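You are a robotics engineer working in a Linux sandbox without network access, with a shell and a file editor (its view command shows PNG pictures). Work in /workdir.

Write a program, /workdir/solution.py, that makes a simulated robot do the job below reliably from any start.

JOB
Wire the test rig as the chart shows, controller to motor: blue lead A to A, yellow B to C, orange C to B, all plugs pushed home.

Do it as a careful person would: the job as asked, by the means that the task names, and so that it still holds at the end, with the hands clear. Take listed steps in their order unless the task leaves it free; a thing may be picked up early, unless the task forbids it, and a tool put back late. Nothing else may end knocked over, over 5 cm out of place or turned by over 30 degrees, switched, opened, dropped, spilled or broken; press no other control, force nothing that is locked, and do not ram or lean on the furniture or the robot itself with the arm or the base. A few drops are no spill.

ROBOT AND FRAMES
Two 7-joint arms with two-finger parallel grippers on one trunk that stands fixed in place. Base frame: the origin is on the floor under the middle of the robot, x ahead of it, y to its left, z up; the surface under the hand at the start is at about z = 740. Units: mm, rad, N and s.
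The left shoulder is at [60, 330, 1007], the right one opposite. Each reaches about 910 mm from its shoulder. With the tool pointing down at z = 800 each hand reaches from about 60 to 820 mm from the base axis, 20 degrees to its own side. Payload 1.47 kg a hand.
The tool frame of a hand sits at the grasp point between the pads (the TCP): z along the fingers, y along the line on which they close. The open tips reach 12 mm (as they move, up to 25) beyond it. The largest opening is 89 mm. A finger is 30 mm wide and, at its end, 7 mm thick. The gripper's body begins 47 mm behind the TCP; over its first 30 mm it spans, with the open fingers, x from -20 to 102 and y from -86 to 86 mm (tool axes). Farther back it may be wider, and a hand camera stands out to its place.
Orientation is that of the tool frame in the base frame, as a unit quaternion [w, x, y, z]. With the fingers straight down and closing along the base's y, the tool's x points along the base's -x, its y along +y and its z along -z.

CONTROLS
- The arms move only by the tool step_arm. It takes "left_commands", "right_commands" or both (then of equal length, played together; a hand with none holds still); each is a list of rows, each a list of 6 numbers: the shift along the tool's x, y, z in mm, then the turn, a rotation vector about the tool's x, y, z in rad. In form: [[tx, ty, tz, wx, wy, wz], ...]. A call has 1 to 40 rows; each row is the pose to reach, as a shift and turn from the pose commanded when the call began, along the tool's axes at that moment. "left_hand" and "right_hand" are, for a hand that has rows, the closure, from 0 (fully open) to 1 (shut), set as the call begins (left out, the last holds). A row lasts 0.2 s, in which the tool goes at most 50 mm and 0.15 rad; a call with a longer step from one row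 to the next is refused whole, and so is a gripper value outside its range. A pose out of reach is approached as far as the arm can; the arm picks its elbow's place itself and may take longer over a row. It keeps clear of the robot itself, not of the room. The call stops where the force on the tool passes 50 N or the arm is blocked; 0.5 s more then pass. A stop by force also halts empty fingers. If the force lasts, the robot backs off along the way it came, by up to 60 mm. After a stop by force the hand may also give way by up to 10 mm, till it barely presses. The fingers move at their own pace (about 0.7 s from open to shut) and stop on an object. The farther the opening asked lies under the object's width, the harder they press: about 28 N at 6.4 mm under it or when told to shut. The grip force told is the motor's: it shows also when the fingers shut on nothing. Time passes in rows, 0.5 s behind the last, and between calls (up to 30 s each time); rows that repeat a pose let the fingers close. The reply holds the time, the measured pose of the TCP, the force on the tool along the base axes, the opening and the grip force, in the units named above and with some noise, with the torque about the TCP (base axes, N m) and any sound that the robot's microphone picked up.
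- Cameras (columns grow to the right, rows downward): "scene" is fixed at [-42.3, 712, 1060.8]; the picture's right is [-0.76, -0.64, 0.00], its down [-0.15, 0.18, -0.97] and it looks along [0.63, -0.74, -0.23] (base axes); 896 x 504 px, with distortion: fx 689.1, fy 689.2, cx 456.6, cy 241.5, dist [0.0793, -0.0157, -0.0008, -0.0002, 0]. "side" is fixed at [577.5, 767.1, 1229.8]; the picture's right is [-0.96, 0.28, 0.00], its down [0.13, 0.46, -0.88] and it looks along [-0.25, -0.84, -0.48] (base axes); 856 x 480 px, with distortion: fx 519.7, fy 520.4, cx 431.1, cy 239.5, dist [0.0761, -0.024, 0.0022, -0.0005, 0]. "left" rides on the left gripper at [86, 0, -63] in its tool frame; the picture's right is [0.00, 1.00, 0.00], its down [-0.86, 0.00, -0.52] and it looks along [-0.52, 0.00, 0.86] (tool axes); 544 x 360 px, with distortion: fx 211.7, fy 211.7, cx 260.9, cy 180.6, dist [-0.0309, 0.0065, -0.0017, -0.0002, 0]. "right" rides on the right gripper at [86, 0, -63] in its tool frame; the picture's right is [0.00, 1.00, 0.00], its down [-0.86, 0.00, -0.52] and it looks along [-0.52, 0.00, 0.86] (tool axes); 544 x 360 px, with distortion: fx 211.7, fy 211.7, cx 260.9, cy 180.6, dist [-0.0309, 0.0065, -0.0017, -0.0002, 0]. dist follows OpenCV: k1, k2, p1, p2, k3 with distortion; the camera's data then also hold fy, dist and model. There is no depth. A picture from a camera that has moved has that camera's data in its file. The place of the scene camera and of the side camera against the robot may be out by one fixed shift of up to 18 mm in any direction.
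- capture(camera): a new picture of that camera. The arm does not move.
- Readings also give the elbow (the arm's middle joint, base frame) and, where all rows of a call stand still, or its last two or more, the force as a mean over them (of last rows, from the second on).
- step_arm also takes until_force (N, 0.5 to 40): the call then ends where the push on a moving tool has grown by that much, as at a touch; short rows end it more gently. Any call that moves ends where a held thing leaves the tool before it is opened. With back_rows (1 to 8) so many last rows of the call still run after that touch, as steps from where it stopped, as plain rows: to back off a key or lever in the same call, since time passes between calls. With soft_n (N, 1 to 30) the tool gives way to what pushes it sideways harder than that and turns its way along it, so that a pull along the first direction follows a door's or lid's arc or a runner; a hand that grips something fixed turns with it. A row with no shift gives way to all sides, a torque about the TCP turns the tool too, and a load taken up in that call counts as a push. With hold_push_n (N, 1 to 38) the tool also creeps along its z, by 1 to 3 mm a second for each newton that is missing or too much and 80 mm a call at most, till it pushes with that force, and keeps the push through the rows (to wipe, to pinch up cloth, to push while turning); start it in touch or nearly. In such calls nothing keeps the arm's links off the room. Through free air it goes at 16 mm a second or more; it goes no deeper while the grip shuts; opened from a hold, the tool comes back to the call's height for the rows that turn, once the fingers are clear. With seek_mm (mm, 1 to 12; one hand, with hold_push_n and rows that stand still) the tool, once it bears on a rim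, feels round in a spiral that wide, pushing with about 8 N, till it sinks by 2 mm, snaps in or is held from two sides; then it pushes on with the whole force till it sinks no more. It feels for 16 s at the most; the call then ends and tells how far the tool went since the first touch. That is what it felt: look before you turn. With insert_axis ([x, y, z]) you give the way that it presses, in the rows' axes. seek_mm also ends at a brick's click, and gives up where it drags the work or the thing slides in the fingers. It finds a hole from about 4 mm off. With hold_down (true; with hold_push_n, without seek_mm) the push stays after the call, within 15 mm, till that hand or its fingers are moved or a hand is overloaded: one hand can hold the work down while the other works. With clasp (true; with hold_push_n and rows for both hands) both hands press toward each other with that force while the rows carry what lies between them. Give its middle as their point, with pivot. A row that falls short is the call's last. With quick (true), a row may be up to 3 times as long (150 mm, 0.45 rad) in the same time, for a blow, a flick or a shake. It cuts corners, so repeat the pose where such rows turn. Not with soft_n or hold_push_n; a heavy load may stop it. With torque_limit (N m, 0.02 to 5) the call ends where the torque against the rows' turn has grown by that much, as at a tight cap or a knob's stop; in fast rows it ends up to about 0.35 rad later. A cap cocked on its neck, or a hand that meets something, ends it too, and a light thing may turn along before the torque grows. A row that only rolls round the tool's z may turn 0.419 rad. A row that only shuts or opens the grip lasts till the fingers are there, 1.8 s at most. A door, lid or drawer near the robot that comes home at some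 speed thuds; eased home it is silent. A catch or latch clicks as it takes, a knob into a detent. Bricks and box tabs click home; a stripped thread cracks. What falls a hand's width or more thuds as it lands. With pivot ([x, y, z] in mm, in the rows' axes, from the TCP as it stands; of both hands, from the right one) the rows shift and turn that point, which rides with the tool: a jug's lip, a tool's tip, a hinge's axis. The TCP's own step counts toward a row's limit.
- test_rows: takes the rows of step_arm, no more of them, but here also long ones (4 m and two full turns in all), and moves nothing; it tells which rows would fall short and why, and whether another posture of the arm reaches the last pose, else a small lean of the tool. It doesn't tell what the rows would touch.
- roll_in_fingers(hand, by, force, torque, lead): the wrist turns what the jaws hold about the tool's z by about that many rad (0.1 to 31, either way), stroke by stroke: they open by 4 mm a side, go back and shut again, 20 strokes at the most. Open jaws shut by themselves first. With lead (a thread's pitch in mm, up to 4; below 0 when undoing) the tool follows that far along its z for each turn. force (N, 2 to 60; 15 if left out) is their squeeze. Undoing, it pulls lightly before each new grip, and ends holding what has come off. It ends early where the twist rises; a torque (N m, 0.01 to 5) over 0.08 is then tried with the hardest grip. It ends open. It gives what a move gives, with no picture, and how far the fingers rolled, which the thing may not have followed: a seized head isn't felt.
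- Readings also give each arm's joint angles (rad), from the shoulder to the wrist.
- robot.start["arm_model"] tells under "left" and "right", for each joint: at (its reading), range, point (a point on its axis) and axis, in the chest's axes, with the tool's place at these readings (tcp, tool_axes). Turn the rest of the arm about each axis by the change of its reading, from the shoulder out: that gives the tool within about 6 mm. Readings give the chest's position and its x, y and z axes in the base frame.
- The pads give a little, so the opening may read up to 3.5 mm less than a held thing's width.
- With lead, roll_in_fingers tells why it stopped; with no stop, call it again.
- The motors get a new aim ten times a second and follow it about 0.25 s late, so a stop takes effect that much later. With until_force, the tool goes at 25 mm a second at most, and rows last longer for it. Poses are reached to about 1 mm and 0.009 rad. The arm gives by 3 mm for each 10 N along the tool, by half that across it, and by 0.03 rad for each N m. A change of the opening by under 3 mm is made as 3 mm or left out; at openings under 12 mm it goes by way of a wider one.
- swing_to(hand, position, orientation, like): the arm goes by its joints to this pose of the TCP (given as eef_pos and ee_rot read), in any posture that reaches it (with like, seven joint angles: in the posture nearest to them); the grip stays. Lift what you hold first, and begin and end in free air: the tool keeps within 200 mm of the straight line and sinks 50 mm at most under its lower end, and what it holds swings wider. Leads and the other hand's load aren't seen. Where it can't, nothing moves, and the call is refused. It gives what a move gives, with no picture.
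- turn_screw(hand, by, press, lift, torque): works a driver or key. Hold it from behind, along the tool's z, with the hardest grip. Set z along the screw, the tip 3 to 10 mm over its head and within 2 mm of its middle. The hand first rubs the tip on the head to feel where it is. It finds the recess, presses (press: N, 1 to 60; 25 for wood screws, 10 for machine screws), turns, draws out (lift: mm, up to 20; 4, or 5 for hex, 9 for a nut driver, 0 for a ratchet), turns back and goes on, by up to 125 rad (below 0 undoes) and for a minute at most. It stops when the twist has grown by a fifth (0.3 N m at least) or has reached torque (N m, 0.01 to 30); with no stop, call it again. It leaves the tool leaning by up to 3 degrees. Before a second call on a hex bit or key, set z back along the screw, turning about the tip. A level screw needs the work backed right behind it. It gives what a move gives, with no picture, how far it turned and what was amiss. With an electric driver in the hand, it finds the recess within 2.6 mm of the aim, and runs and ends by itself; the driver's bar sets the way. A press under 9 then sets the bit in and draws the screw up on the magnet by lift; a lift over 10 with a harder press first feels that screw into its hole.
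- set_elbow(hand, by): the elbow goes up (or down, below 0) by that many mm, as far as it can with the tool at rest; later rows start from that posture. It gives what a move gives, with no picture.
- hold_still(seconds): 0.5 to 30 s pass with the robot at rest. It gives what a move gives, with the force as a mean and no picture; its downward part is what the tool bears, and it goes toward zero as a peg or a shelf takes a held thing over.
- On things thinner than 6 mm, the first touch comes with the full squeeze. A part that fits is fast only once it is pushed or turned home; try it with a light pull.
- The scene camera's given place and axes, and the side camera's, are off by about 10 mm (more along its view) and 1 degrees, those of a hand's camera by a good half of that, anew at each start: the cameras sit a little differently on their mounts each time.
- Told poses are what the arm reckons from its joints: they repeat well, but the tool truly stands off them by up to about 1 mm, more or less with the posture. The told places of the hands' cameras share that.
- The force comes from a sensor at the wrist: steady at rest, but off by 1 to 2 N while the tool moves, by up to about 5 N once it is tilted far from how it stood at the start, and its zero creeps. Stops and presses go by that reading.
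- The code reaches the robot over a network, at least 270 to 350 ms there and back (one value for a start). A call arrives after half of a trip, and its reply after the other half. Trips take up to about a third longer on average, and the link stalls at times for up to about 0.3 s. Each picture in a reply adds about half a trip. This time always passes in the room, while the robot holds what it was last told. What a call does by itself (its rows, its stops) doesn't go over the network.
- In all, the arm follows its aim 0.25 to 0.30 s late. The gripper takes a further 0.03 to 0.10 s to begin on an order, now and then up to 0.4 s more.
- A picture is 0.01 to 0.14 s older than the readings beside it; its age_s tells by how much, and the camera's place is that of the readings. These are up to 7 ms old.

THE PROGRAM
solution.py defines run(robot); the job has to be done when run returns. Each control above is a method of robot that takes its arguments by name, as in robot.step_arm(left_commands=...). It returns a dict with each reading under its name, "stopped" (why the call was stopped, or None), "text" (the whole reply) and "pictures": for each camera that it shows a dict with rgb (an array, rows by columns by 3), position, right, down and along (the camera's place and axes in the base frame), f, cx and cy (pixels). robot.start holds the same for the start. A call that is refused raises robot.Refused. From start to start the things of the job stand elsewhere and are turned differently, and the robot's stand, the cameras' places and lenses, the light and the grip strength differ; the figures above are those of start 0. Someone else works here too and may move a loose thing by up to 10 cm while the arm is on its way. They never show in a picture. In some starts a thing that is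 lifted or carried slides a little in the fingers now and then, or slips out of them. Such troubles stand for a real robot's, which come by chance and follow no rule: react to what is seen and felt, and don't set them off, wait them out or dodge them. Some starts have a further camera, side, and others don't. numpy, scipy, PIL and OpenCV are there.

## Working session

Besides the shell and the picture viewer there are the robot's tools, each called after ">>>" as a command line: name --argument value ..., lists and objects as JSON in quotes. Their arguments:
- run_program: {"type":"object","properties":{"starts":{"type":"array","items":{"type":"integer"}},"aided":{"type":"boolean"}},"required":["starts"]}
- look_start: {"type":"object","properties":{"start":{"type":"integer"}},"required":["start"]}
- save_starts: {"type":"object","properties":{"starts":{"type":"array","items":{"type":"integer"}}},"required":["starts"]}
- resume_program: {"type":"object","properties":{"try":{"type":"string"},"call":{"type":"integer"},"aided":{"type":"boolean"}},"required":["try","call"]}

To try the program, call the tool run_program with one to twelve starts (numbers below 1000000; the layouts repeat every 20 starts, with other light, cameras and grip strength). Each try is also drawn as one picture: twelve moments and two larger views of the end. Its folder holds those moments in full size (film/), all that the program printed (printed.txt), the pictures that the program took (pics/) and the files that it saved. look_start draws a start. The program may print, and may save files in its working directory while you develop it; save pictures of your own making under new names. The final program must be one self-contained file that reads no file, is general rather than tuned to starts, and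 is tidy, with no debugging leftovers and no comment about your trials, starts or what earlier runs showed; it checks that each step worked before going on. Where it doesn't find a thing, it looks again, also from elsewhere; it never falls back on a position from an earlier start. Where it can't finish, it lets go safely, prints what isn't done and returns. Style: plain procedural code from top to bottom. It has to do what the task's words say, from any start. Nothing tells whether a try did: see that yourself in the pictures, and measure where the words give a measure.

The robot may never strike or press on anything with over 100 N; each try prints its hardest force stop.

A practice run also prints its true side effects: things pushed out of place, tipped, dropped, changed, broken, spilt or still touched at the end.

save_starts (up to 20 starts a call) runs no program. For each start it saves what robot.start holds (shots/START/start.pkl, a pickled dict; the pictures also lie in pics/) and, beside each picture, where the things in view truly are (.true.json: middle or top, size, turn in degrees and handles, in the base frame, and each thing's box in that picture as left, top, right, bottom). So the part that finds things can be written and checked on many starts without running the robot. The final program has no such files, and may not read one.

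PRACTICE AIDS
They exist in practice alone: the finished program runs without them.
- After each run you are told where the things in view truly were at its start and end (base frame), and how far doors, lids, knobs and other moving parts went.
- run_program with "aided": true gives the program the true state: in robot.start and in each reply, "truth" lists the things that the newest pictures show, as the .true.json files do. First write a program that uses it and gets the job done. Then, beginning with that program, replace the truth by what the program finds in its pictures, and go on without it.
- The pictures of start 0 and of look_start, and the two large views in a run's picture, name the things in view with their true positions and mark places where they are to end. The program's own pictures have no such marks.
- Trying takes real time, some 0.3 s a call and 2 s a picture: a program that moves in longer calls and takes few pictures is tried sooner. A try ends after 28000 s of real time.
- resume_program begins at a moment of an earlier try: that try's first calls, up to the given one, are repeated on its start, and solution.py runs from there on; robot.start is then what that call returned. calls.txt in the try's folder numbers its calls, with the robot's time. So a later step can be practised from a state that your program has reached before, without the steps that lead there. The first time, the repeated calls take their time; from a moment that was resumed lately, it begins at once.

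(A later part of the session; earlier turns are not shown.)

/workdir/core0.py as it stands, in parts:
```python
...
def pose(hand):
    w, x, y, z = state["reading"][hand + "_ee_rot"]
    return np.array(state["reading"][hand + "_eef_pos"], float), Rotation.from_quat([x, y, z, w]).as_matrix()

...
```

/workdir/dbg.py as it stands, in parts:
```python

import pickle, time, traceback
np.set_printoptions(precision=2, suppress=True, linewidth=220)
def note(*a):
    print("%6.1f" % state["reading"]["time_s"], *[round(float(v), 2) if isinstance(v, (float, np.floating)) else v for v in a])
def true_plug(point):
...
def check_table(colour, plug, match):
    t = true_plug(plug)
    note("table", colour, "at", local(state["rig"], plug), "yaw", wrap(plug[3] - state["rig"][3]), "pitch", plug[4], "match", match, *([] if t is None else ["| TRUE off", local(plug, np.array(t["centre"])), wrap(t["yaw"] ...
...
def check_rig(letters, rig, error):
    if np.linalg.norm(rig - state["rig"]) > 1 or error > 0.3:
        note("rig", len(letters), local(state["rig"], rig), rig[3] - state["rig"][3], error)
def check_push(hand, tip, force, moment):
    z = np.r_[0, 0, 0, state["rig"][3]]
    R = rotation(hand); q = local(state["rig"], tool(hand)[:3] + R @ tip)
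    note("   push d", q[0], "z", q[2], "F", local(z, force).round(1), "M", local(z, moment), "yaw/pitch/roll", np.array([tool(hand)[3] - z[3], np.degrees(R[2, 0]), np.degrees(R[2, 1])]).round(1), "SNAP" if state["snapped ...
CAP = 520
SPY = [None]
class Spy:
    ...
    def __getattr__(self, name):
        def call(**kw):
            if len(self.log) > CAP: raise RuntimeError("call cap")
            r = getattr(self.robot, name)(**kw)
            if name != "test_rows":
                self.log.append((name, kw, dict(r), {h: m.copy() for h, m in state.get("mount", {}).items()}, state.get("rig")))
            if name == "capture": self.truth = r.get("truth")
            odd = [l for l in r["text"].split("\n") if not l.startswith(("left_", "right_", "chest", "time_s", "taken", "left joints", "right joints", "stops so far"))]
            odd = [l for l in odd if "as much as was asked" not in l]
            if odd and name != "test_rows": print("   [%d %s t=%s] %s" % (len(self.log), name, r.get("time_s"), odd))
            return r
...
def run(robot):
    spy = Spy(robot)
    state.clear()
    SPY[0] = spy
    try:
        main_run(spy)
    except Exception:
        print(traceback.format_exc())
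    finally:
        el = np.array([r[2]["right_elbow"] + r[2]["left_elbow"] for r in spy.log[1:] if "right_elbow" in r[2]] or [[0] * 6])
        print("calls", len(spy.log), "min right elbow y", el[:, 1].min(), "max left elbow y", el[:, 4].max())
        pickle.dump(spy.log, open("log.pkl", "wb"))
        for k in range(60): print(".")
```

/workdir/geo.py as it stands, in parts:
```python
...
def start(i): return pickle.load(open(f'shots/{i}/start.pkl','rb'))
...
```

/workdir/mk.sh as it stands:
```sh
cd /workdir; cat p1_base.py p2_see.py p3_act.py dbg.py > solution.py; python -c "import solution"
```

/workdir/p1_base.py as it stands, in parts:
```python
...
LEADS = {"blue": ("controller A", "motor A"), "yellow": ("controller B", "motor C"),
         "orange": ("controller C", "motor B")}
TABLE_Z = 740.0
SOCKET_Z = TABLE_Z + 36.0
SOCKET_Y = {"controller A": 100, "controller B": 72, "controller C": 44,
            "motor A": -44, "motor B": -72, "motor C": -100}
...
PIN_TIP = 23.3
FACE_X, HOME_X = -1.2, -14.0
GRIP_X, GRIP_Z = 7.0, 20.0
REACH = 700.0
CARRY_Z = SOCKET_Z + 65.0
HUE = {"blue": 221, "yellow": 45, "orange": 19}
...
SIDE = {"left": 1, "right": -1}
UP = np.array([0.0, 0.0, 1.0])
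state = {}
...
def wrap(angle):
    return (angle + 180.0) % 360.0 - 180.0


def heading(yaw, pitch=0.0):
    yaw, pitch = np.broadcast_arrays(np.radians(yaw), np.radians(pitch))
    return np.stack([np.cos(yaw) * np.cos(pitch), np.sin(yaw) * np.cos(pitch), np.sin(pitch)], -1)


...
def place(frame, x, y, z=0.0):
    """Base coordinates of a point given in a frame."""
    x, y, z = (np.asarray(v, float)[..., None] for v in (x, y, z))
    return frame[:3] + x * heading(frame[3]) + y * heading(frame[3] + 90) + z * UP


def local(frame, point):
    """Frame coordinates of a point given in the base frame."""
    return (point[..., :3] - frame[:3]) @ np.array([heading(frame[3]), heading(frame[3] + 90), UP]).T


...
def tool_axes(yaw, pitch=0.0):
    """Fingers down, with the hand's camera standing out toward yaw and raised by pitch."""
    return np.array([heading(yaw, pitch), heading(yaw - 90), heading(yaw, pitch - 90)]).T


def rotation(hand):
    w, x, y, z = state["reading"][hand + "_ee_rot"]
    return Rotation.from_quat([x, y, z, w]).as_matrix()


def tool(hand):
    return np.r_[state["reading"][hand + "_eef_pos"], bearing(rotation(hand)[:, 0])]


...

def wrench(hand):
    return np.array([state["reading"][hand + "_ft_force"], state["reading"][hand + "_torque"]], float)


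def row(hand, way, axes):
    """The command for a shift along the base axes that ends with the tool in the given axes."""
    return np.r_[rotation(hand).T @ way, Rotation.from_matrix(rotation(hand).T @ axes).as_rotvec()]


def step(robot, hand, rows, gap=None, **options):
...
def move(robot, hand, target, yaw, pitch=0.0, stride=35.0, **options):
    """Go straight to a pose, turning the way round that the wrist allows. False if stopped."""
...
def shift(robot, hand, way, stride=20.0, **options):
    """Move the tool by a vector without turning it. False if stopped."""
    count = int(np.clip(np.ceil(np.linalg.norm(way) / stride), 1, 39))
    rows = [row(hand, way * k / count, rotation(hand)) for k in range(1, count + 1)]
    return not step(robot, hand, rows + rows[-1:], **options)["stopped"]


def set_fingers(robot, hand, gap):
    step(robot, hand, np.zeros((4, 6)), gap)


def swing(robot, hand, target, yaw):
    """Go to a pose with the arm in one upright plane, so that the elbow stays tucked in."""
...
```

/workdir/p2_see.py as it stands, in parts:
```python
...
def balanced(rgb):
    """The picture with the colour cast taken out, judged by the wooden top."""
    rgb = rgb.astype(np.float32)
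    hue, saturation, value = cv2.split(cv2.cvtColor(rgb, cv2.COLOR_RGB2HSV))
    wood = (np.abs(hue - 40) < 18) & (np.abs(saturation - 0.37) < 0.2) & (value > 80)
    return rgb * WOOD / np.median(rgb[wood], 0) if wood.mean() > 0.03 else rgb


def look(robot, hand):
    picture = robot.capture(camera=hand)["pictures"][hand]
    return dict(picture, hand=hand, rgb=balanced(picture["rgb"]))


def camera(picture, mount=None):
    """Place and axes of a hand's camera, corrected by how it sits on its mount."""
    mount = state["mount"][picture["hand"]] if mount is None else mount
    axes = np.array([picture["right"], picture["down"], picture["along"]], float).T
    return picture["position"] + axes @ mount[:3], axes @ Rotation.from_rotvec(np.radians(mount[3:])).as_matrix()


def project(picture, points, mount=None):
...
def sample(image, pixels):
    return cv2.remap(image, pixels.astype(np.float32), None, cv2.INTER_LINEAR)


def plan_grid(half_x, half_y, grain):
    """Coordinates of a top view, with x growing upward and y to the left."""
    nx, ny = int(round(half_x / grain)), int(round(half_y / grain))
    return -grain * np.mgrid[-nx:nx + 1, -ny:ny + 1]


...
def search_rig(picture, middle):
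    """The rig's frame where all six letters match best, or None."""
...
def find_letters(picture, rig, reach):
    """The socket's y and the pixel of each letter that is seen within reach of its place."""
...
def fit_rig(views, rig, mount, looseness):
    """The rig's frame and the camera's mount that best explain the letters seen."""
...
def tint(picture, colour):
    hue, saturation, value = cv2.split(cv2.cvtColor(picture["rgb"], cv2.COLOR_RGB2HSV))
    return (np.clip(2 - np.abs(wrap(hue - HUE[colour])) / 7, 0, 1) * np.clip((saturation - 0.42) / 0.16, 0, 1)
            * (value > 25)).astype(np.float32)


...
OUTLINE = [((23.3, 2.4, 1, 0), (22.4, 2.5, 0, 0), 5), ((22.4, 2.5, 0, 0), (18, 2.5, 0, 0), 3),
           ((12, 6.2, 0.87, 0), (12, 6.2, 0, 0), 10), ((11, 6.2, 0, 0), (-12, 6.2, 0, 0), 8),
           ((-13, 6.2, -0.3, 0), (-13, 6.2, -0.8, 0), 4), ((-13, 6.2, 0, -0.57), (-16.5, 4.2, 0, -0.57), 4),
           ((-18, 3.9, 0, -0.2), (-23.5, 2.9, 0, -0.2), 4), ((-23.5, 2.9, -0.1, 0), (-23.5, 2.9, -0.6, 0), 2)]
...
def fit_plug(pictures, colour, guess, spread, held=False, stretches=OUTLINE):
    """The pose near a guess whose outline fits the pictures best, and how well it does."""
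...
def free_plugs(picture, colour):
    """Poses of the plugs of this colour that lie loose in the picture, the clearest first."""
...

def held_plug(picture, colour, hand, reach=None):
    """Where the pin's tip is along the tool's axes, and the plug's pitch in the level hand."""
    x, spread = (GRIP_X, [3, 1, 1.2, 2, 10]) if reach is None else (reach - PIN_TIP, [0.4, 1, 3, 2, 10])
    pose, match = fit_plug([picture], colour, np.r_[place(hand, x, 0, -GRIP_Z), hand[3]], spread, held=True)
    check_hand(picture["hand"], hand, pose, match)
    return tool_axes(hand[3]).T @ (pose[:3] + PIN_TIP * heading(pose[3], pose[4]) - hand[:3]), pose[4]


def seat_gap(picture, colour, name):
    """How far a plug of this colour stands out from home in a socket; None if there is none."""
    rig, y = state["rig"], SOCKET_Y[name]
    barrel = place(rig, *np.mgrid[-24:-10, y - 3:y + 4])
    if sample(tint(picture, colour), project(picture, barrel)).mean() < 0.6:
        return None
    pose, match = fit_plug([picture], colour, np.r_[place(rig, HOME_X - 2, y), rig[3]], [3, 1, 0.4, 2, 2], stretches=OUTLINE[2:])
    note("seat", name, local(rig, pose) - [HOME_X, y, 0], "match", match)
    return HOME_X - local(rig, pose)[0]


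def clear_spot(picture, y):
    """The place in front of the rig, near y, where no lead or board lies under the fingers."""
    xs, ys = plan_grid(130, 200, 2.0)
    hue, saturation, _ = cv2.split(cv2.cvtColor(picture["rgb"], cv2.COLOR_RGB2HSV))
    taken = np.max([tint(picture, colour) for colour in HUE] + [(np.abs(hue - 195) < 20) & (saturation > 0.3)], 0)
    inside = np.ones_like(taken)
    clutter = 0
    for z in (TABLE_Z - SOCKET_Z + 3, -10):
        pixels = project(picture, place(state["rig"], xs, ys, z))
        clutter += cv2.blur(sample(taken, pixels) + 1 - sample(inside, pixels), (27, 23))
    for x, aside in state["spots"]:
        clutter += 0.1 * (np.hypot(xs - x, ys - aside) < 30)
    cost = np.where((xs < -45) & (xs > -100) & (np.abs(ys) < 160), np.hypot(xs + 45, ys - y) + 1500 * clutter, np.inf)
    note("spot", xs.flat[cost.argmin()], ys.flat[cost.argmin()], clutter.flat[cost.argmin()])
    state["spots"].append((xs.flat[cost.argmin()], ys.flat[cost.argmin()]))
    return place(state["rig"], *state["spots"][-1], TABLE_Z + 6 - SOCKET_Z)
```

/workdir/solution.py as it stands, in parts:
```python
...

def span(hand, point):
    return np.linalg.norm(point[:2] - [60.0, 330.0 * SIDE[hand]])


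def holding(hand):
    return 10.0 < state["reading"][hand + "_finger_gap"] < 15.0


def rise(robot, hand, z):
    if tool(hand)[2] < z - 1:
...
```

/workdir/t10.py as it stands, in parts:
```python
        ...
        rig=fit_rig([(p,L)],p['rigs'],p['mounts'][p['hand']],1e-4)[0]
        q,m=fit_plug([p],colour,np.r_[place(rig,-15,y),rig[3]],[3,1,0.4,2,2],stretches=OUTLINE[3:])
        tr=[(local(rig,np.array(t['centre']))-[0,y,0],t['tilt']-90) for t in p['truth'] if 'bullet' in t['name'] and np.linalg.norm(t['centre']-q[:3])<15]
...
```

View /workdir/v/a.png

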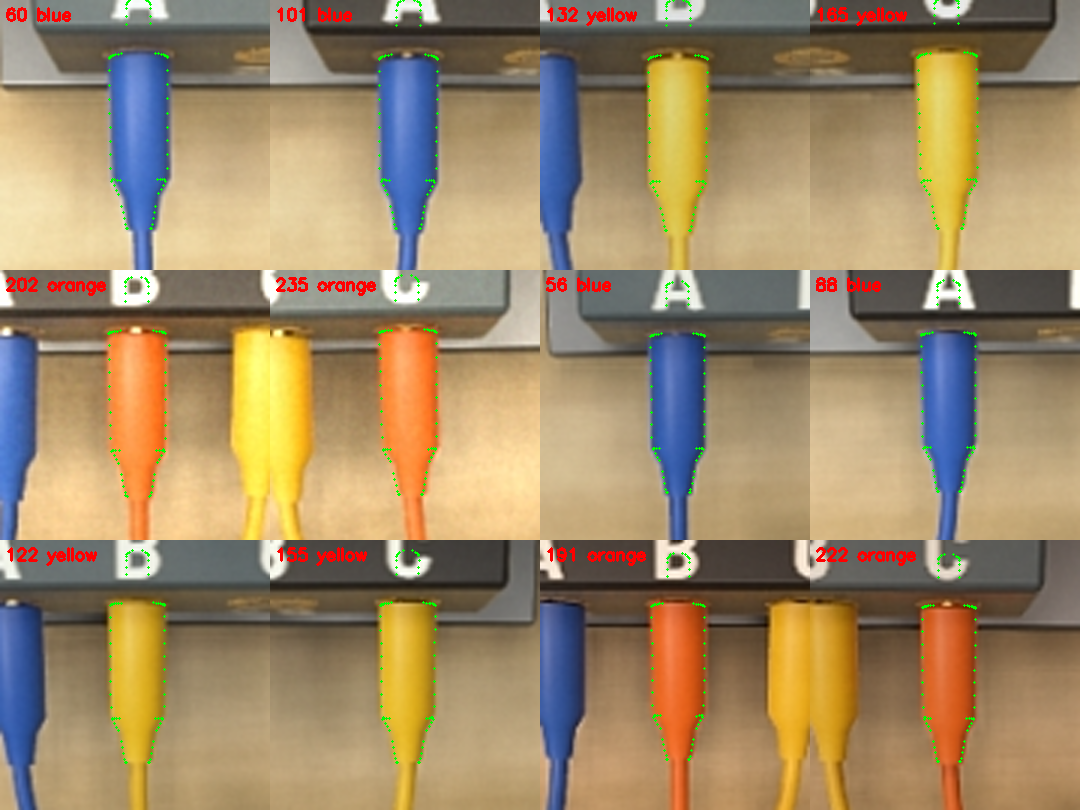

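```bash
cd /workdir; python - <<'E'
s=open('p1_base.py').read()
s=s.replace('FACE_X, HOME_X = -1.2, -14.0','FACE_X, HOME_X = -1.2, -14.5')
s=s.replace('TABLE_Z = 740.0\n','TABLE_Z = 740.0\nTABLE_MIDDLE = np.array([520.0, 0.0, TABLE_Z + 36.0, 0.0])\n')
open('p1_base.py','w').write(s)
s=open('p2_see.py').read()
s=s.replace('stretches=OUTLINE[2:]','stretches=OUTLINE[3:]')
s=s.replace('''def held_plug(''','''def lying_plug(above, close, colour, plug):
    """The pose of a loose plug from two pictures; on top of leads it lies higher up the line of sight."""
    sight, fits = camera(above)[0] - plug[:3], []
    for height, tilt in ((0, 4), (5, 12), (15, 12), (25, 12)):
        guess = np.r_[plug[:3] + sight * height / sight[2], plug[3]]
        fits.append(fit_plug([above, close], colour, guess, [3, 2, 4, 3, tilt]))
        if fits[-1][1] > 0.72:
            break
    return max(fits, key=lambda fit: fit[1])


def held_plug(''')
s=s.replace('[3, 1, 1.2, 2, 10]','[3, 1, 1.6, 2, 10]')
a=s.index('def clear_spot'); 
s=s[:a]+'''def clear_spot(picture, y):
    """A new place in front of the rig, near y and within reach, where no lead or board lies under the fingers."""
    rig = state["rig"]
    xs, ys = plan_grid(130, 200, 2.0)
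    hue, saturation, _ = cv2.split(cv2.cvtColor(picture["rgb"], cv2.COLOR_RGB2HSV))
    taken = np.max([tint(picture, colour) for colour in HUE] + [(np.abs(hue - 195) < 20) & (saturation > 0.3)], 0)
    clutter = sum(0.1 * (np.hypot(xs - x, ys - aside) < 30) for x, aside in state["spots"])
    for z in (TABLE_Z - SOCKET_Z + 3, -10):
        pixels = project(picture, place(rig, xs, ys, z))
        clutter += cv2.blur(sample(taken, pixels) + 1 - sample(np.ones_like(taken), pixels), (27, 23))
    stretch = np.maximum(span(picture["hand"], place(rig, xs, ys)) - (REACH - 30), 0)
    cost = np.hypot(xs + 45, ys - y) + 1500 * clutter + 50 * stretch
    best = np.where((xs < -45) & (xs > -100) & (np.abs(ys) < 180), cost, np.inf).argmin()
    note("spot", xs.flat[best], ys.flat[best], clutter.flat[best])
    state["spots"].append((xs.flat[best], ys.flat[best]))
    return place(rig, xs.flat[best], ys.flat[best], TABLE_Z + 6 - SOCKET_Z)
'''
open('p2_see.py','w').write(s)
s=open('p1_base.py').read()
s=s.replace('''def wrench(hand):''','''def span(hand, point):
    return np.linalg.norm(point[..., :2] - [60.0, 330.0 * SIDE[hand]], axis=-1)


def holding(hand):
    return 10.0 < state["reading"][hand + "_finger_gap"] < 15.0


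def wrench(hand):''')
open('p1_base.py','w').write(s)
E
cat > p3_act.py <<'E'


# Getting about

def rise(robot, hand, z):
    if tool(hand)[2] < z - 1:
        shift(robot, hand, UP * (z - tool(hand)[2]))


def let_go(robot, hand, gap):
    set_fingers(robot, hand, gap)
    rise(robot, hand, CARRY_Z)


def park(robot, hand):
    rise(robot, hand, TABLE_Z + 170)
    target = np.array([360.0, 350.0 * SIDE[hand], TABLE_Z + 230])
    try:
        swing(robot, hand, target, 0.0)
    except robot.Refused:
        move(robot, hand, target, 0.0)


def travel(robot, hand, target, yaw, pitch=0.0, **options):
    """Go to a pose above the work, by way of the parking place if the elbow has swung out."""
    if abs(state["reading"][hand + "_joint angles"][2]) > 1 and not holding(hand):
        park(robot, hand)
    rise(robot, hand, min(target[2], CARRY_Z))
    return move(robot, hand, target, yaw, pitch, **options)


def choose_hand(robot, *points):
    """The hand that reaches these points best; the other one is parked."""
    def strain(hand):
        far = max(span(hand, point) for point in points)
        return far - 60 * (hand == state["hand"] and far < REACH - 30)
    return switch_to(robot, min(SIDE, key=strain))


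def switch_to(robot, hand):
    if state["hand"] not in (hand, None):
        park(robot, state["hand"])
    state["hand"] = hand
    return hand


# Keeping track of the rig

def calibrate(robot, hand):
    """Look at the rig's letters from several poses, to place both the rig and the hand's camera."""
    side, views, error = SIDE[hand], [], np.inf
    for x, y, z, turn in ((0, 0, 130, 0), (-10, 0, 110, -50), (-10, 0, 110, 100), (-85, 30, 110, 0),
                          (-30, -70, 70, 0), (-30, 70, 70, 0)):
        rig = state["rig"]
        travel(robot, hand, place(rig, x, y * side, z), rig[3] + turn * side, gap=89)
        picture = look(robot, hand)
        letters = find_letters(picture, rig, 9) if views else []
        if len(letters) < 3:
            rig, views = search_rig(picture, rig), []
            letters = [] if rig is None else find_letters(picture, rig, 6)
        if len(letters) < 3:
            return False
        views.append((picture, letters))
        state["rig"], state["mount"][hand], error = fit_rig(views, rig, np.zeros(6), 1.0)
    note("cal", hand, [len(v[1]) for v in views], state["rig"], state["mount"][hand], error)
    return len(views) > 4 and error < 0.6


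def track_rig(picture, rig):
    """Bring the rig's frame up to date from a picture. False if the rig is not near the given frame."""
    letters = find_letters(picture, rig, 12)
    if len(letters) < 3:
        note("RIG LOST", len(letters))
        return False
    rig, _, error = fit_rig([(picture, letters)], rig, state["mount"][picture["hand"]], 1e-4)
    check_rig(letters, rig, error)
    if error < 1:
        state["rig"] = rig
    return error < 1


def look_for_rig(robot, hand):
    for x, y in ((-50, 0), (10, 0), (-50, 120), (-50, -120), (-140, 0)):
        travel(robot, hand, place(state["rig"], x, y, 150), state["rig"][3])
        picture = look(robot, hand)
        rig = search_rig(picture, state["rig"])
        if rig is not None and track_rig(picture, rig):
            return True
    return False


def get_bearings(robot):
    """Find the rig and calibrate both hands' cameras on it."""
    for hand in SIDE:
        picture = robot.start["pictures"][hand]
        rig = search_rig(dict(picture, hand=hand, rgb=balanced(picture["rgb"])), TABLE_MIDDLE)
        if rig is not None:
            break
    for hand in SIDE:
        park(robot, hand)
    state["rig"], seen = (TABLE_MIDDLE, False) if rig is None else (rig, True)
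    for hand in ("right", "left"):
        switch_to(robot, hand)
        for _ in range(4):
            seen = (seen or look_for_rig(robot, hand)) and calibrate(robot, hand)
            if seen:
                break
        else:
            return False
    return True


# Handling plugs

def find_plug(robot, colour, hint):
    """Look for the lead's loose plugs, first near the hint, and give the one nearest to the rig."""
    rig = state["rig"]
    views = [(30, 300, 130), (30, -300, 130), (-70, 0, 130), (-70, 190, 130), (-70, -190, 130),
             (-170, 0, 200), (40, 330, 300), (40, -290, 300)]
    for x, y, z in ([] if hint is None else [(hint[0] - 20, hint[1], 130)]) + views:
        target = place(rig, x, y, z)
        hand = choose_hand(robot, target)
        travel(robot, hand, target, rig[3], gap=29)
        found = free_plugs(look(robot, hand), colour)
        if found:
            clear = [pose for score, pose in found if score > found[0][0] - 0.25]
            return min(clear, key=lambda pose: abs(local(rig, pose)[1]))
    return None


def pick_up(robot, hand, colour, plug, gap):
    """Take a loose plug by its barrel, with the pin toward the hand's camera."""
    for _ in range(4):
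        travel(robot, hand, place(plug, -70, 0, 95), plug[3], gap=gap)
        above = look(robot, hand)
        near = [pose for _, pose in free_plugs(above, colour)]
        if not near:
            return False
        aimed, plug = plug, min(near, key=lambda pose: np.linalg.norm(pose[:2] - plug[:2]))
        if np.linalg.norm(plug[:2] - aimed[:2]) > 20 or abs(wrap(plug[3] - aimed[3])) > 25:
            note("PLUG MOVED", local(aimed, plug), wrap(plug[3] - aimed[3]))
            continue
        move(robot, hand, place(plug, -GRIP_X, 0, 62), plug[3], until_force=10)
        seen, match = lying_plug(above, look(robot, hand), colour, plug)
        check_table(colour, seen, match)
        if match > 0.55:
            break
    else:
        return False
    if not move(robot, hand, place(seen, -GRIP_X, 0, GRIP_Z + 7), seen[3], until_force=6):
        return False
    hanging = shift(robot, hand, -UP * 12, stride=1.5, until_force=4)
    note("touch", local(seen, tool(hand)), "HANGING" * hanging)
    if local(seen, tool(hand))[2] > GRIP_Z + 3.5:
        return False
    shift(robot, hand, UP * (4.0 if hanging else 0.8))
    set_fingers(robot, hand, 0)
    return holding(hand)


def lift_clear(robot, hand):
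    """Draw the held plug back from the sockets, if it is there, and lift it to carrying height."""
    x, y, z = local(state["rig"], tool(hand))
    if x > -50 and abs(y) < 115 and z > 5:
        shift(robot, hand, heading(state["rig"][3]) * (-55 - x), stride=5)
    rise(robot, hand, CARRY_Z)


def lay_down(robot, hand, y):
    """Put the held plug on a clear part of the table in front of the rig."""
    rig = state["rig"]
    lift_clear(robot, hand)
    move(robot, hand, tool(hand)[:3], rig[3])
    spot = clear_spot(look(robot, hand), y) - GRIP_X * heading(rig[3])
    if holding(hand):
        move(robot, hand, np.r_[spot[:2], CARRY_Z], rig[3], stride=20)
        if move(robot, hand, spot + UP * (GRIP_Z + 25), rig[3], until_force=8):
            shift(robot, hand, -UP * 28, stride=2, until_force=5)
        note("laid", tool(hand)[2] - spot[2])
    let_go(robot, hand, 26)


def carry(robot, hand, name):
    """Bring the held plug in front of its socket, and give a picture of both; None if that fails."""
    for _ in range(3):
        lift_clear(robot, hand)
        rig, y = state["rig"], SOCKET_Y[name]
        aside = local(rig, tool(hand))[1]
        for stop in [np.sign(aside) * 160] * int(abs(aside) > 170) + [y]:
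            target = place(rig, -60, stop, CARRY_Z - SOCKET_Z)
            if not holding(hand) or span(hand, target) > REACH - 20:
                return None
            move(robot, hand, target, rig[3], stride=20)
        if holding(hand) and track_rig(look(robot, hand), rig):
            move(robot, hand, place(state["rig"], -54, y, GRIP_Z), state["rig"][3], until_force=12)
            picture = look(robot, hand)
            if holding(hand) and track_rig(picture, state["rig"]):
                return picture
        if not holding(hand) or not look_for_rig(robot, hand):
            return None
    return None


def measure_pin(robot, hand, colour, name, picture):
    """The pin's tip in the tool's axes and the plug's pitch; None if it sits too crooked to go in."""
    rig, y, seen_from = state["rig"], SOCKET_Y[name], tool(hand)
    tip, pitch = held_plug(picture, colour, seen_from)
    if not -24 < pitch < 16:
        return None
    # The picture gives the direction of the tip, and a touch on the bare face above the socket its distance.
    move(robot, hand, place(rig, -8, y, 13) - tool_axes(rig[3]) @ tip, rig[3], until_force=8)
    if shift(robot, hand, heading(rig[3]) * 17, stride=1, until_force=3.5) or not holding(hand):
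        return None
    reach = FACE_X - local(rig, tool(hand))[0]
    note("reach", reach - tip[0])
    shift(robot, hand, heading(rig[3]) * -5)
    tip, pitch = held_plug(picture, colour, seen_from, reach)
    return (tip, pitch) if -20 < pitch < 13 else None


def pin_depth(hand, tip):
    return local(state["rig"], tool(hand)[:3] + rotation(hand) @ tip)[0]


def press(robot, hand, grip, advance):
    """Take one step along the socket, and give the push.

    The arm bends under load, so the step also gives way to the side force and the bending moment on the pin.
    """
    inward = heading(state["rig"][3])
    force, torque = wrench(hand) - grip["unloaded"]
    moment = torque - np.cross(rotation(hand) @ grip["tip"] - 4 * inward, force) / 1000
    grip["axes"] = Rotation.from_rotvec(0.08 * moment).as_matrix() @ grip["axes"]
    step(robot, hand, [row(hand, advance * inward + 0.2 * (force - inward * (inward @ force)), grip["axes"])] * 3)
    check_push(hand, grip)
    return -inward @ (wrench(hand) - grip["unloaded"])[0]


def ease_off(robot, hand, grip):
    for _ in range(5):
        force = (wrench(hand) - grip["unloaded"])[0]
        if np.linalg.norm(force) < 3:
            break
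        press(robot, hand, grip, 0.4 * heading(state["rig"][3]) @ force)


def start_pin(robot, hand, grip):
    """Set the pin into the socket's mouth, feeling round for it if the pin lands on the rim."""
    for _ in range(8):
        push = press(robot, hand, grip, 2.5)
        if push > 8 or pin_depth(hand, grip["tip"]) > 3 or not holding(hand):
            break
    if pin_depth(hand, grip["tip"]) < 2 and holding(hand):
        ease_off(robot, hand, grip)
        inward = rotation(hand).T @ heading(state["rig"][3])
        step(robot, hand, np.zeros((3, 6)), hold_push_n=9, seek_mm=5, insert_axis=inward.tolist())
        note("SEEK", pin_depth(hand, grip["tip"]))
    if pin_depth(hand, grip["tip"]) >= 2 and holding(hand):
        return True
    ease_off(robot, hand, grip)
    return False


def push_home(robot, hand, grip):
    """Push harder step by step till the plug snaps in, and a little more till it bottoms."""
    steps_past_snap = 0
    for _ in range(24):
        push = press(robot, hand, grip, 2.0)
        steps_past_snap += state["snapped"]
        if steps_past_snap > 3 or push > 40 or pin_depth(hand, grip["tip"]) > 13 or not holding(hand):
            break
    ease_off(robot, hand, grip)


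def plug_in(robot, hand, colour, name):
    """Carry the held plug to its socket and push it in. False if the pin never got into the socket."""
    for _ in range(2):
        picture = carry(robot, hand, name)
        if picture is None:
            return False
        pin = measure_pin(robot, hand, colour, name, picture)
        if pin is None:
            continue
        rig, (tip, pitch) = state["rig"], pin
        lean = -min(pitch, 10)
        axes = tool_axes(rig[3], lean)
        move(robot, hand, place(rig, -4, SOCKET_Y[name]) - axes @ tip, rig[3], lean, stride=8)
        grip, state["snapped"] = {"tip": tip, "axes": axes, "unloaded": wrench(hand)}, False
        if start_pin(robot, hand, grip):
            push_home(robot, hand, grip)
            return True
    return False


def push_again(robot, hand, name, gap):
    """Take hold of a plug that hangs in its socket, and push it home."""
    rig, state["snapped"] = state["rig"], False
    target = place(rig, HOME_X - gap - GRIP_X, SOCKET_Y[name], GRIP_Z)
    move(robot, hand, target + UP * 45, rig[3], gap=20)
    grip = {"tip": np.array([GRIP_X + PIN_TIP, 0, GRIP_Z]), "axes": tool_axes(rig[3]), "unloaded": wrench(hand)}
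    if move(robot, hand, target, rig[3], until_force=6):
        set_fingers(robot, hand, 0)
        push_home(robot, hand, grip)
    let_go(robot, hand, 20)


def inspect(robot, hand, colour, name):
    """Look down on a socket, and give how far its plug stands out from home; None if it is empty."""
    for _ in range(3):
        travel(robot, hand, place(state["rig"], -85, SOCKET_Y[name], 65), state["rig"][3], 18, gap=29)
        picture = look(robot, hand)
        if track_rig(picture, state["rig"]):
            return seat_gap(picture, colour, name)
        look_for_rig(robot, hand)
    return None


def secure(robot, colour, name, snapped):
    """Note whether the socket's plug is home, after pushing again on one that is not."""
    hand = choose_hand(robot, place(state["rig"], -20, SOCKET_Y[name]))
    for pushes_left in (2, 1, 0):
        gap = inspect(robot, hand, colour, name)
        if gap is None:
            state["filled"].pop(name, None)
            return
        state["filled"][name] = gap < (3.0 if snapped else 1.5)
        if state["filled"][name] or not pushes_left:
            return
        note("AGAIN", gap)
        push_again(robot, hand, name, gap)
        snapped = state["snapped"]


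def wire_lead(robot, colour):
    """Plug in the lead's loose ends, the socket on the lead's own side first."""
    hint, misses = None, 0
    for _ in range(12):
        open_ends = [name for name in LEADS[colour] if name not in state["filled"]]
        plug = find_plug(robot, colour, hint) if open_ends else None
        if plug is None:
            return
        hint = local(state["rig"], plug)
        name = min(open_ends, key=lambda end: abs(SOCKET_Y[end] - hint[1]))
        hand = choose_hand(robot, plug, place(state["rig"], -20, SOCKET_Y[name]))
        note("==", colour, name, hand)
        gap = (29, 20, 40)[misses % 3]
        if not pick_up(robot, hand, colour, plug, gap):
            note("MISSED")
            misses += 1
            let_go(robot, hand, gap)
        elif plug_in(robot, hand, colour, name):
            let_go(robot, hand, 20)
            secure(robot, colour, name, state["snapped"])
            hint = (-70, np.sign(SOCKET_Y[name]) * 190 * (name in state["filled"]))
        else:
            note("REGRASP" if holding(hand) else "DROPPED")
            if holding(hand):
                lay_down(robot, hand, SOCKET_Y[name])
            hint = local(state["rig"], tool(hand))


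def unfinished():
    return [colour + " lead in " + name for colour in LEADS for name in LEADS[colour] if not state["filled"].get(name)]


def wire_rig(robot):
    """Wire the leads in order, look all plugs over, and go round again while something is amiss."""
    for _ in range(3):
        for colour in LEADS:
            wire_lead(robot, colour)
        colours = {name: colour for colour in LEADS for name in LEADS[colour]}
        for name in sorted(state["filled"], key=lambda end: -SIDE[state["hand"]] * SOCKET_Y[end]):
            secure(robot, colours[name], name, state["filled"][name])
        if not unfinished() or not look_for_rig(robot, state["hand"]):
            return


def run(robot):
    state.update(reading=robot.start, mount={hand: np.zeros(6) for hand in SIDE}, hand=None, snapped=False,
                 filled={}, spots=[])
    try:
        if get_bearings(robot):
            wire_rig(robot)
        else:
            print("The rig was not found.")
    except robot.Refused as refusal:
        print("A move was refused:", refusal)
    hand = state["hand"]
    if hand is not None and holding(hand):
        shift(robot, hand, -UP * (tool(hand)[2] - TABLE_Z), until_force=5)
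        let_go(robot, hand, 20)
    switch_to(robot, None)
    print("Not done: " + ", ".join(unfinished()) if unfinished() else "All six plugs are home.")
E
python - <<'E'
s=open('/workdir/dbg.py').read()
a=s.index('def check_push'); b=s.index('CAP =')
s=s[:a]+'''def check_push(hand, grip):
    z = np.r_[0, 0, 0, state["rig"][3]]; tip = grip["tip"]
    force, torque = wrench(hand) - grip["unloaded"]
    R = rotation(hand); q = local(state["rig"], tool(hand)[:3] + R @ tip)
    moment = torque - np.cross(R @ tip - 4 * heading(z[3]), force) / 1000
    q[1] -= min(SOCKET_Y.values(), key=lambda y: abs(y - q[1]))
    note("   push", q.round(1), "F", local(z, force).round(1), "M", local(z, moment), "ypr", np.array([tool(hand)[3] - z[3], np.degrees(R[2, 0]), np.degrees(R[2, 1])]).round(1), "SNAP" if state["snapped"] else "")
'''+s[b:]
s=s.replace('CAP = 520','CAP = 650')
s=s.replace('''        for k in range(60): print(".")''','''        sys.stdout.flush()''')
s=s.replace('import pickle, time, traceback','import pickle, time, traceback, sys\nNOTES = []\ndef say(*a):\n    NOTES.append(" ".join(str(v) for v in a))')
s=s.replace('''    print("%6.1f"''','''    say("%6.1f"''').replace('''print("   [%d''','''say("   [%d''')
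s=s.replace('''        sys.stdout.flush()''','''        open("notes.txt", "w").write("\\n".join(NOTES) + "\\n")
        print(" | ".join(l.strip()[:70] for l in NOTES if any(k in l for k in ("MISSED", "DROPPED", "REGRASP", "AGAIN", "LOST", "MOVED", "SEEK", "HANGING")))[:900])''')
s=s.replace('    state.clear()\n','    state.clear(); NOTES.clear()\n')
open('/workdir/dbg.py','w').write(s)
E
sh mk.sh; rm -rf runs/007_start0/log.pkl runs/007_start10/log.pkl; df -h /workdir | tail -1
```

```text
/dev/vda        252G  2.2G   79G   3% /
```

>>> run_program --starts '[10,1,3,4]' --aided true

```text
start 10: the program ran to its end; ended at 1194 s after 651 calls; force stops 0; side effects: none; picture: runs/009_start10/film.png
truly, at the start (base frame, mm): blue phase lead middle [559.0, 216.0, 750.0]; blue bullet plug middle [631.0, 277.0, 753.0], turned -64.0 degrees; blue bullet plug middle [651.0, 238.0, 753.0], turned -63.0 degrees; yellow phase lead middle [519.0, 297.0, 750.0]; yellow bullet plug middle [591.0, 358.0, 753.0], turned -64.0 degrees; yellow bullet plug middle [611.0, 318.0, 753.0], turned -63.0 degrees; orange phase lead middle [544.0, -425.0, 750.0]; orange bullet plug middle [608.0, -355.0, 753.0], turned -56.0 degrees; orange bullet plug middle [633.0, -391.0, 753.0], turned -55.0 degrees; first lead board middle [561.0, 267.0, 743.0], turned -63.0 degrees; motor test rig middle [621.0, -54.0, 774.0], turned -89.0 degrees; second lead board middle [565.0, -411.0, 743.0], turned -56.0 degrees
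truly, at the end (base frame, mm): blue phase lead middle [478.0, -115.0, 790.0]; blue bullet plug middle [531.0, -158.0, 775.0], turned -82.0 degrees; blue bullet plug middle [508.0, -17.0, 776.0], turned -79.0 degrees; yellow phase lead middle [421.0, -60.0, 762.0]; yellow bullet plug middle [496.0, -95.0, 750.0], turned -96.0 degrees; yellow bullet plug middle [512.0, -44.0, 776.0], turned -80.0 degrees; orange phase lead middle [451.0, -215.0, 753.0]; orange bullet plug middle [537.0, -186.0, 776.0], turned -81.0 degrees; orange bullet plug middle [523.0, -170.0, 746.0], turned -43.0 degrees; motor test rig middle [588.0, -104.0, 774.0], turned -80.0 degrees; first lead board middle [561.0, 267.0, 743.0], turned -63.0 degrees; second lead board middle [565.0, -411.0, 743.0], turned -56.0 degrees; wiring chart middle [833.0, -52.0, 873.0], turned -95.0 degrees
Traceback (most recent call last):
  File "solution.py", line 846, in run
    main_run(spy)
    ~~~~~~~~^^^^^
  File "solution.py", line 785, in run
    wire_rig(robot)
    ~~~~~~~~^^^^^^^
  File "solution.py", line 772, in wire_rig
    wire_lead(robot, colour)
    ~~~~~~~~~^^^^^^^^^^^^^^^
  File "solution.py", line 741, in wire_lead
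    plug = find_plug(robot, colour, hint) if open_ends else None
           ~~~~~~~~~^^^^^^^^^^^^^^^^^^^^^
  File "solution.py", line 526, in find_plug
    found = free_plugs(look(robot, hand), colour)
                       ~~~~^^^^^^^^^^^^^
  File "solution.py", line 159, in look
    picture = robot.capture(camera=hand)["pictures"][hand]
              ~~~~~~~~~~~~~^^^^^^^^^^^^^
  File "solution.py", line 830, in call
    if len(self.log) > CAP: raise RuntimeError("call cap")
                            ^^^^^^^^^^^^^^^^^^^^^^^^^^^^^^
RuntimeError: call cap

calls 651 min right elbow y -348.2 max left elbow y 328.0
330.2 REGRASP | 362.8 touch [-7.7   0.56 15.94] HANGING | 369.7 RIG LOST 0 | 385.5 REGRASP | 437.7 MISSED | 481.6 MISSED | 525.8 MISSED | 569.9 MISSED | 614.2 MISSED | 659.3 MISSED | 704.6 MISSED | 749.5 MISSED | 794.6 MISSED | 836.9 RIG LOST 0 | 886.0 AGAIN 8.97 | 959.4 MISSED | 998.3 MISSED | 1012.6 PLUG MOVED [-108.61  -56.81    2.18] -143.88 | 1018.6 MISSED | 1053.1 MISSED | 1088.3 MISSED | 1102.1 PLUG MOVED [-108.31  -53.75    3.25] -144.83 | 1108.1 MISSED | 1145.3 MISSED | 1158.9 PLUG MOVED [-110.06  -55.62    2.73] -143.7 | 1164.9 MISSED

start 1: the program ran to its end; ended at 540 s after 300 calls; force stops 0; side effects: none; picture: runs/009_start1/film.png
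truly, at the start (base frame, mm): blue phase lead middle [440.0, 358.0, 750.0]; blue bullet plug middle [534.0, 351.0, 753.0], turned -108.0 degrees; blue bullet plug middle [521.0, 309.0, 753.0], turned -108.0 degrees; yellow phase lead middle [468.0, 444.0, 750.0]; yellow bullet plug middle [563.0, 436.0, 753.0], turned -108.0 degrees; yellow bullet plug middle [549.0, 394.0, 753.0], turned -108.0 degrees; orange phase lead middle [412.0, -264.0, 750.0]; orange bullet plug middle [505.0, -249.0, 753.0], turned -95.0 degrees; orange bullet plug middle [502.0, -293.0, 753.0], turned -94.0 degrees; motor test rig middle [522.0, 96.0, 774.0], turned -93.0 degrees; first lead board middle [478.0, 394.0, 743.0], turned -108.0 degrees; second lead board middle [436.0, -266.0, 743.0], turned -95.0 degrees
truly, at the end (base frame, mm): blue phase lead middle [402.0, 129.0, 764.0]; blue bullet plug middle [466.0, 56.0, 776.0], turned -96.0 degrees; blue bullet plug middle [475.0, 199.0, 776.0], turned -91.0 degrees; yellow phase lead middle [396.0, 94.0, 765.0]; yellow bullet plug middle [463.0, 0.0, 776.0], turned -95.0 degrees; yellow bullet plug middle [474.0, 171.0, 776.0], turned -92.0 degrees; orange phase lead middle [388.0, 86.0, 775.0]; orange bullet plug middle [465.0, 28.0, 776.0], turned -95.0 degrees; orange bullet plug middle [472.0, 143.0, 776.0], turned -92.0 degrees; second lead board middle [436.0, -266.0, 743.0], turned -95.0 degrees; first lead board middle [478.0, 394.0, 743.0], turned -108.0 degrees; motor test rig middle [534.0, 96.0, 774.0], turned -94.0 degrees
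All six plugs are home.
calls 300 min right elbow y -323.0 max left elbow y 360.0
463.2 touch [-6.52 -0.17 16.08] HANGING

start 3: the program ran to its end; ended at 747 s after 423 calls; force stops 0; side effects: none; picture: runs/009_start3/film.png
truly, at the start (base frame, mm): blue phase lead middle [421.0, 227.0, 750.0]; blue bullet plug middle [515.0, 237.0, 753.0], turned -97.0 degrees; blue bullet plug middle [510.0, 194.0, 753.0], turned -97.0 degrees; yellow phase lead middle [432.0, 316.0, 750.0]; yellow bullet plug middle [526.0, 327.0, 753.0], turned -97.0 degrees; yellow bullet plug middle [521.0, 283.0, 753.0], turned -97.0 degrees; orange phase lead middle [443.0, -307.0, 750.0]; orange bullet plug middle [529.0, -267.0, 753.0], turned -78.0 degrees; orange bullet plug middle [538.0, -311.0, 753.0], turned -78.0 degrees; motor test rig middle [517.0, -28.0, 774.0], turned -91.0 degrees; second lead board middle [468.0, -303.0, 743.0], turned -78.0 degrees; first lead board middle [451.0, 268.0, 743.0], turned -97.0 degrees; wiring chart middle [741.0, -43.0, 873.0], turned -86.0 degrees
truly, at the end (base frame, mm): blue phase lead middle [417.0, -34.0, 765.0]; blue bullet plug middle [501.0, -83.0, 776.0], turned -78.0 degrees; blue bullet plug middle [466.0, 55.0, 776.0], turned -73.0 degrees; yellow phase lead middle [423.0, -69.0, 764.0]; yellow bullet plug middle [515.0, -137.0, 775.0], turned -78.0 degrees; yellow bullet plug middle [473.0, 28.0, 776.0], turned -74.0 degrees; orange phase lead middle [417.0, -77.0, 775.0]; orange bullet plug middle [508.0, -110.0, 776.0], turned -78.0 degrees; orange bullet plug middle [480.0, 1.0, 776.0], turned -74.0 degrees; second lead board middle [468.0, -303.0, 743.0], turned -78.0 degrees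; first lead board middle [451.0, 269.0, 743.0], turned -97.0 degrees; motor test rig middle [553.0, -25.0, 774.0], turned -76.0 degrees
All six plugs are home.
calls 423 min right elbow y -337.0 max left elbow y 338.1
448.4 AGAIN 5.39 | 483.6 AGAIN 5.46 | 596.5 AGAIN 5.68 | 631.5 AGAIN 4.81 | 702.9 AGAIN 4.43

start 4: the program ran to its end; ended at 530 s after 296 calls; force stops 0; side effects: none; picture: runs/009_start4/film.png
truly, at the start (base frame, mm): blue phase lead middle [423.0, 230.0, 750.0]; blue bullet plug middle [516.0, 242.0, 753.0], turned -96.0 degrees; blue bullet plug middle [511.0, 198.0, 753.0], turned -96.0 degrees; yellow phase lead middle [432.0, 320.0, 750.0]; yellow bullet plug middle [526.0, 331.0, 753.0], turned -96.0 degrees; yellow bullet plug middle [521.0, 287.0, 753.0], turned -96.0 degrees; orange phase lead middle [459.0, -356.0, 750.0]; orange bullet plug middle [528.0, -290.0, 753.0], turned -59.0 degrees; orange bullet plug middle [550.0, -328.0, 753.0], turned -59.0 degrees; motor test rig middle [516.0, 7.0, 774.0], turned -88.0 degrees; second lead board middle [481.0, -343.0, 743.0], turned -59.0 degrees; wiring chart middle [700.0, 12.0, 873.0], turned -88.0 degrees; first lead board middle [452.0, 272.0, 743.0], turned -96.0 degrees
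truly, at the end (base frame, mm): blue phase lead middle [381.0, 30.0, 760.0]; blue bullet plug middle [453.0, -38.0, 776.0], turned -90.0 degrees; blue bullet plug middle [448.0, 104.0, 776.0], turned -86.0 degrees; yellow phase lead middle [384.0, -11.0, 768.0]; yellow bullet plug middle [455.0, -94.0, 776.0], turned -90.0 degrees; yellow bullet plug middle [449.0, 77.0, 776.0], turned -89.0 degrees; orange phase lead middle [373.0, -14.0, 773.0]; orange bullet plug middle [455.0, -67.0, 776.0], turned -89.0 degrees; orange bullet plug middle [450.0, 49.0, 776.0], turned -88.0 degrees; first lead board middle [452.0, 272.0, 743.0], turned -96.0 degrees; second lead board middle [481.0, -343.0, 743.0], turned -59.0 degrees; motor test rig middle [516.0, 7.0, 774.0], turned -88.0 degrees
All six plugs are home.
calls 296 min right elbow y -342.0 max left elbow y 363.9
```

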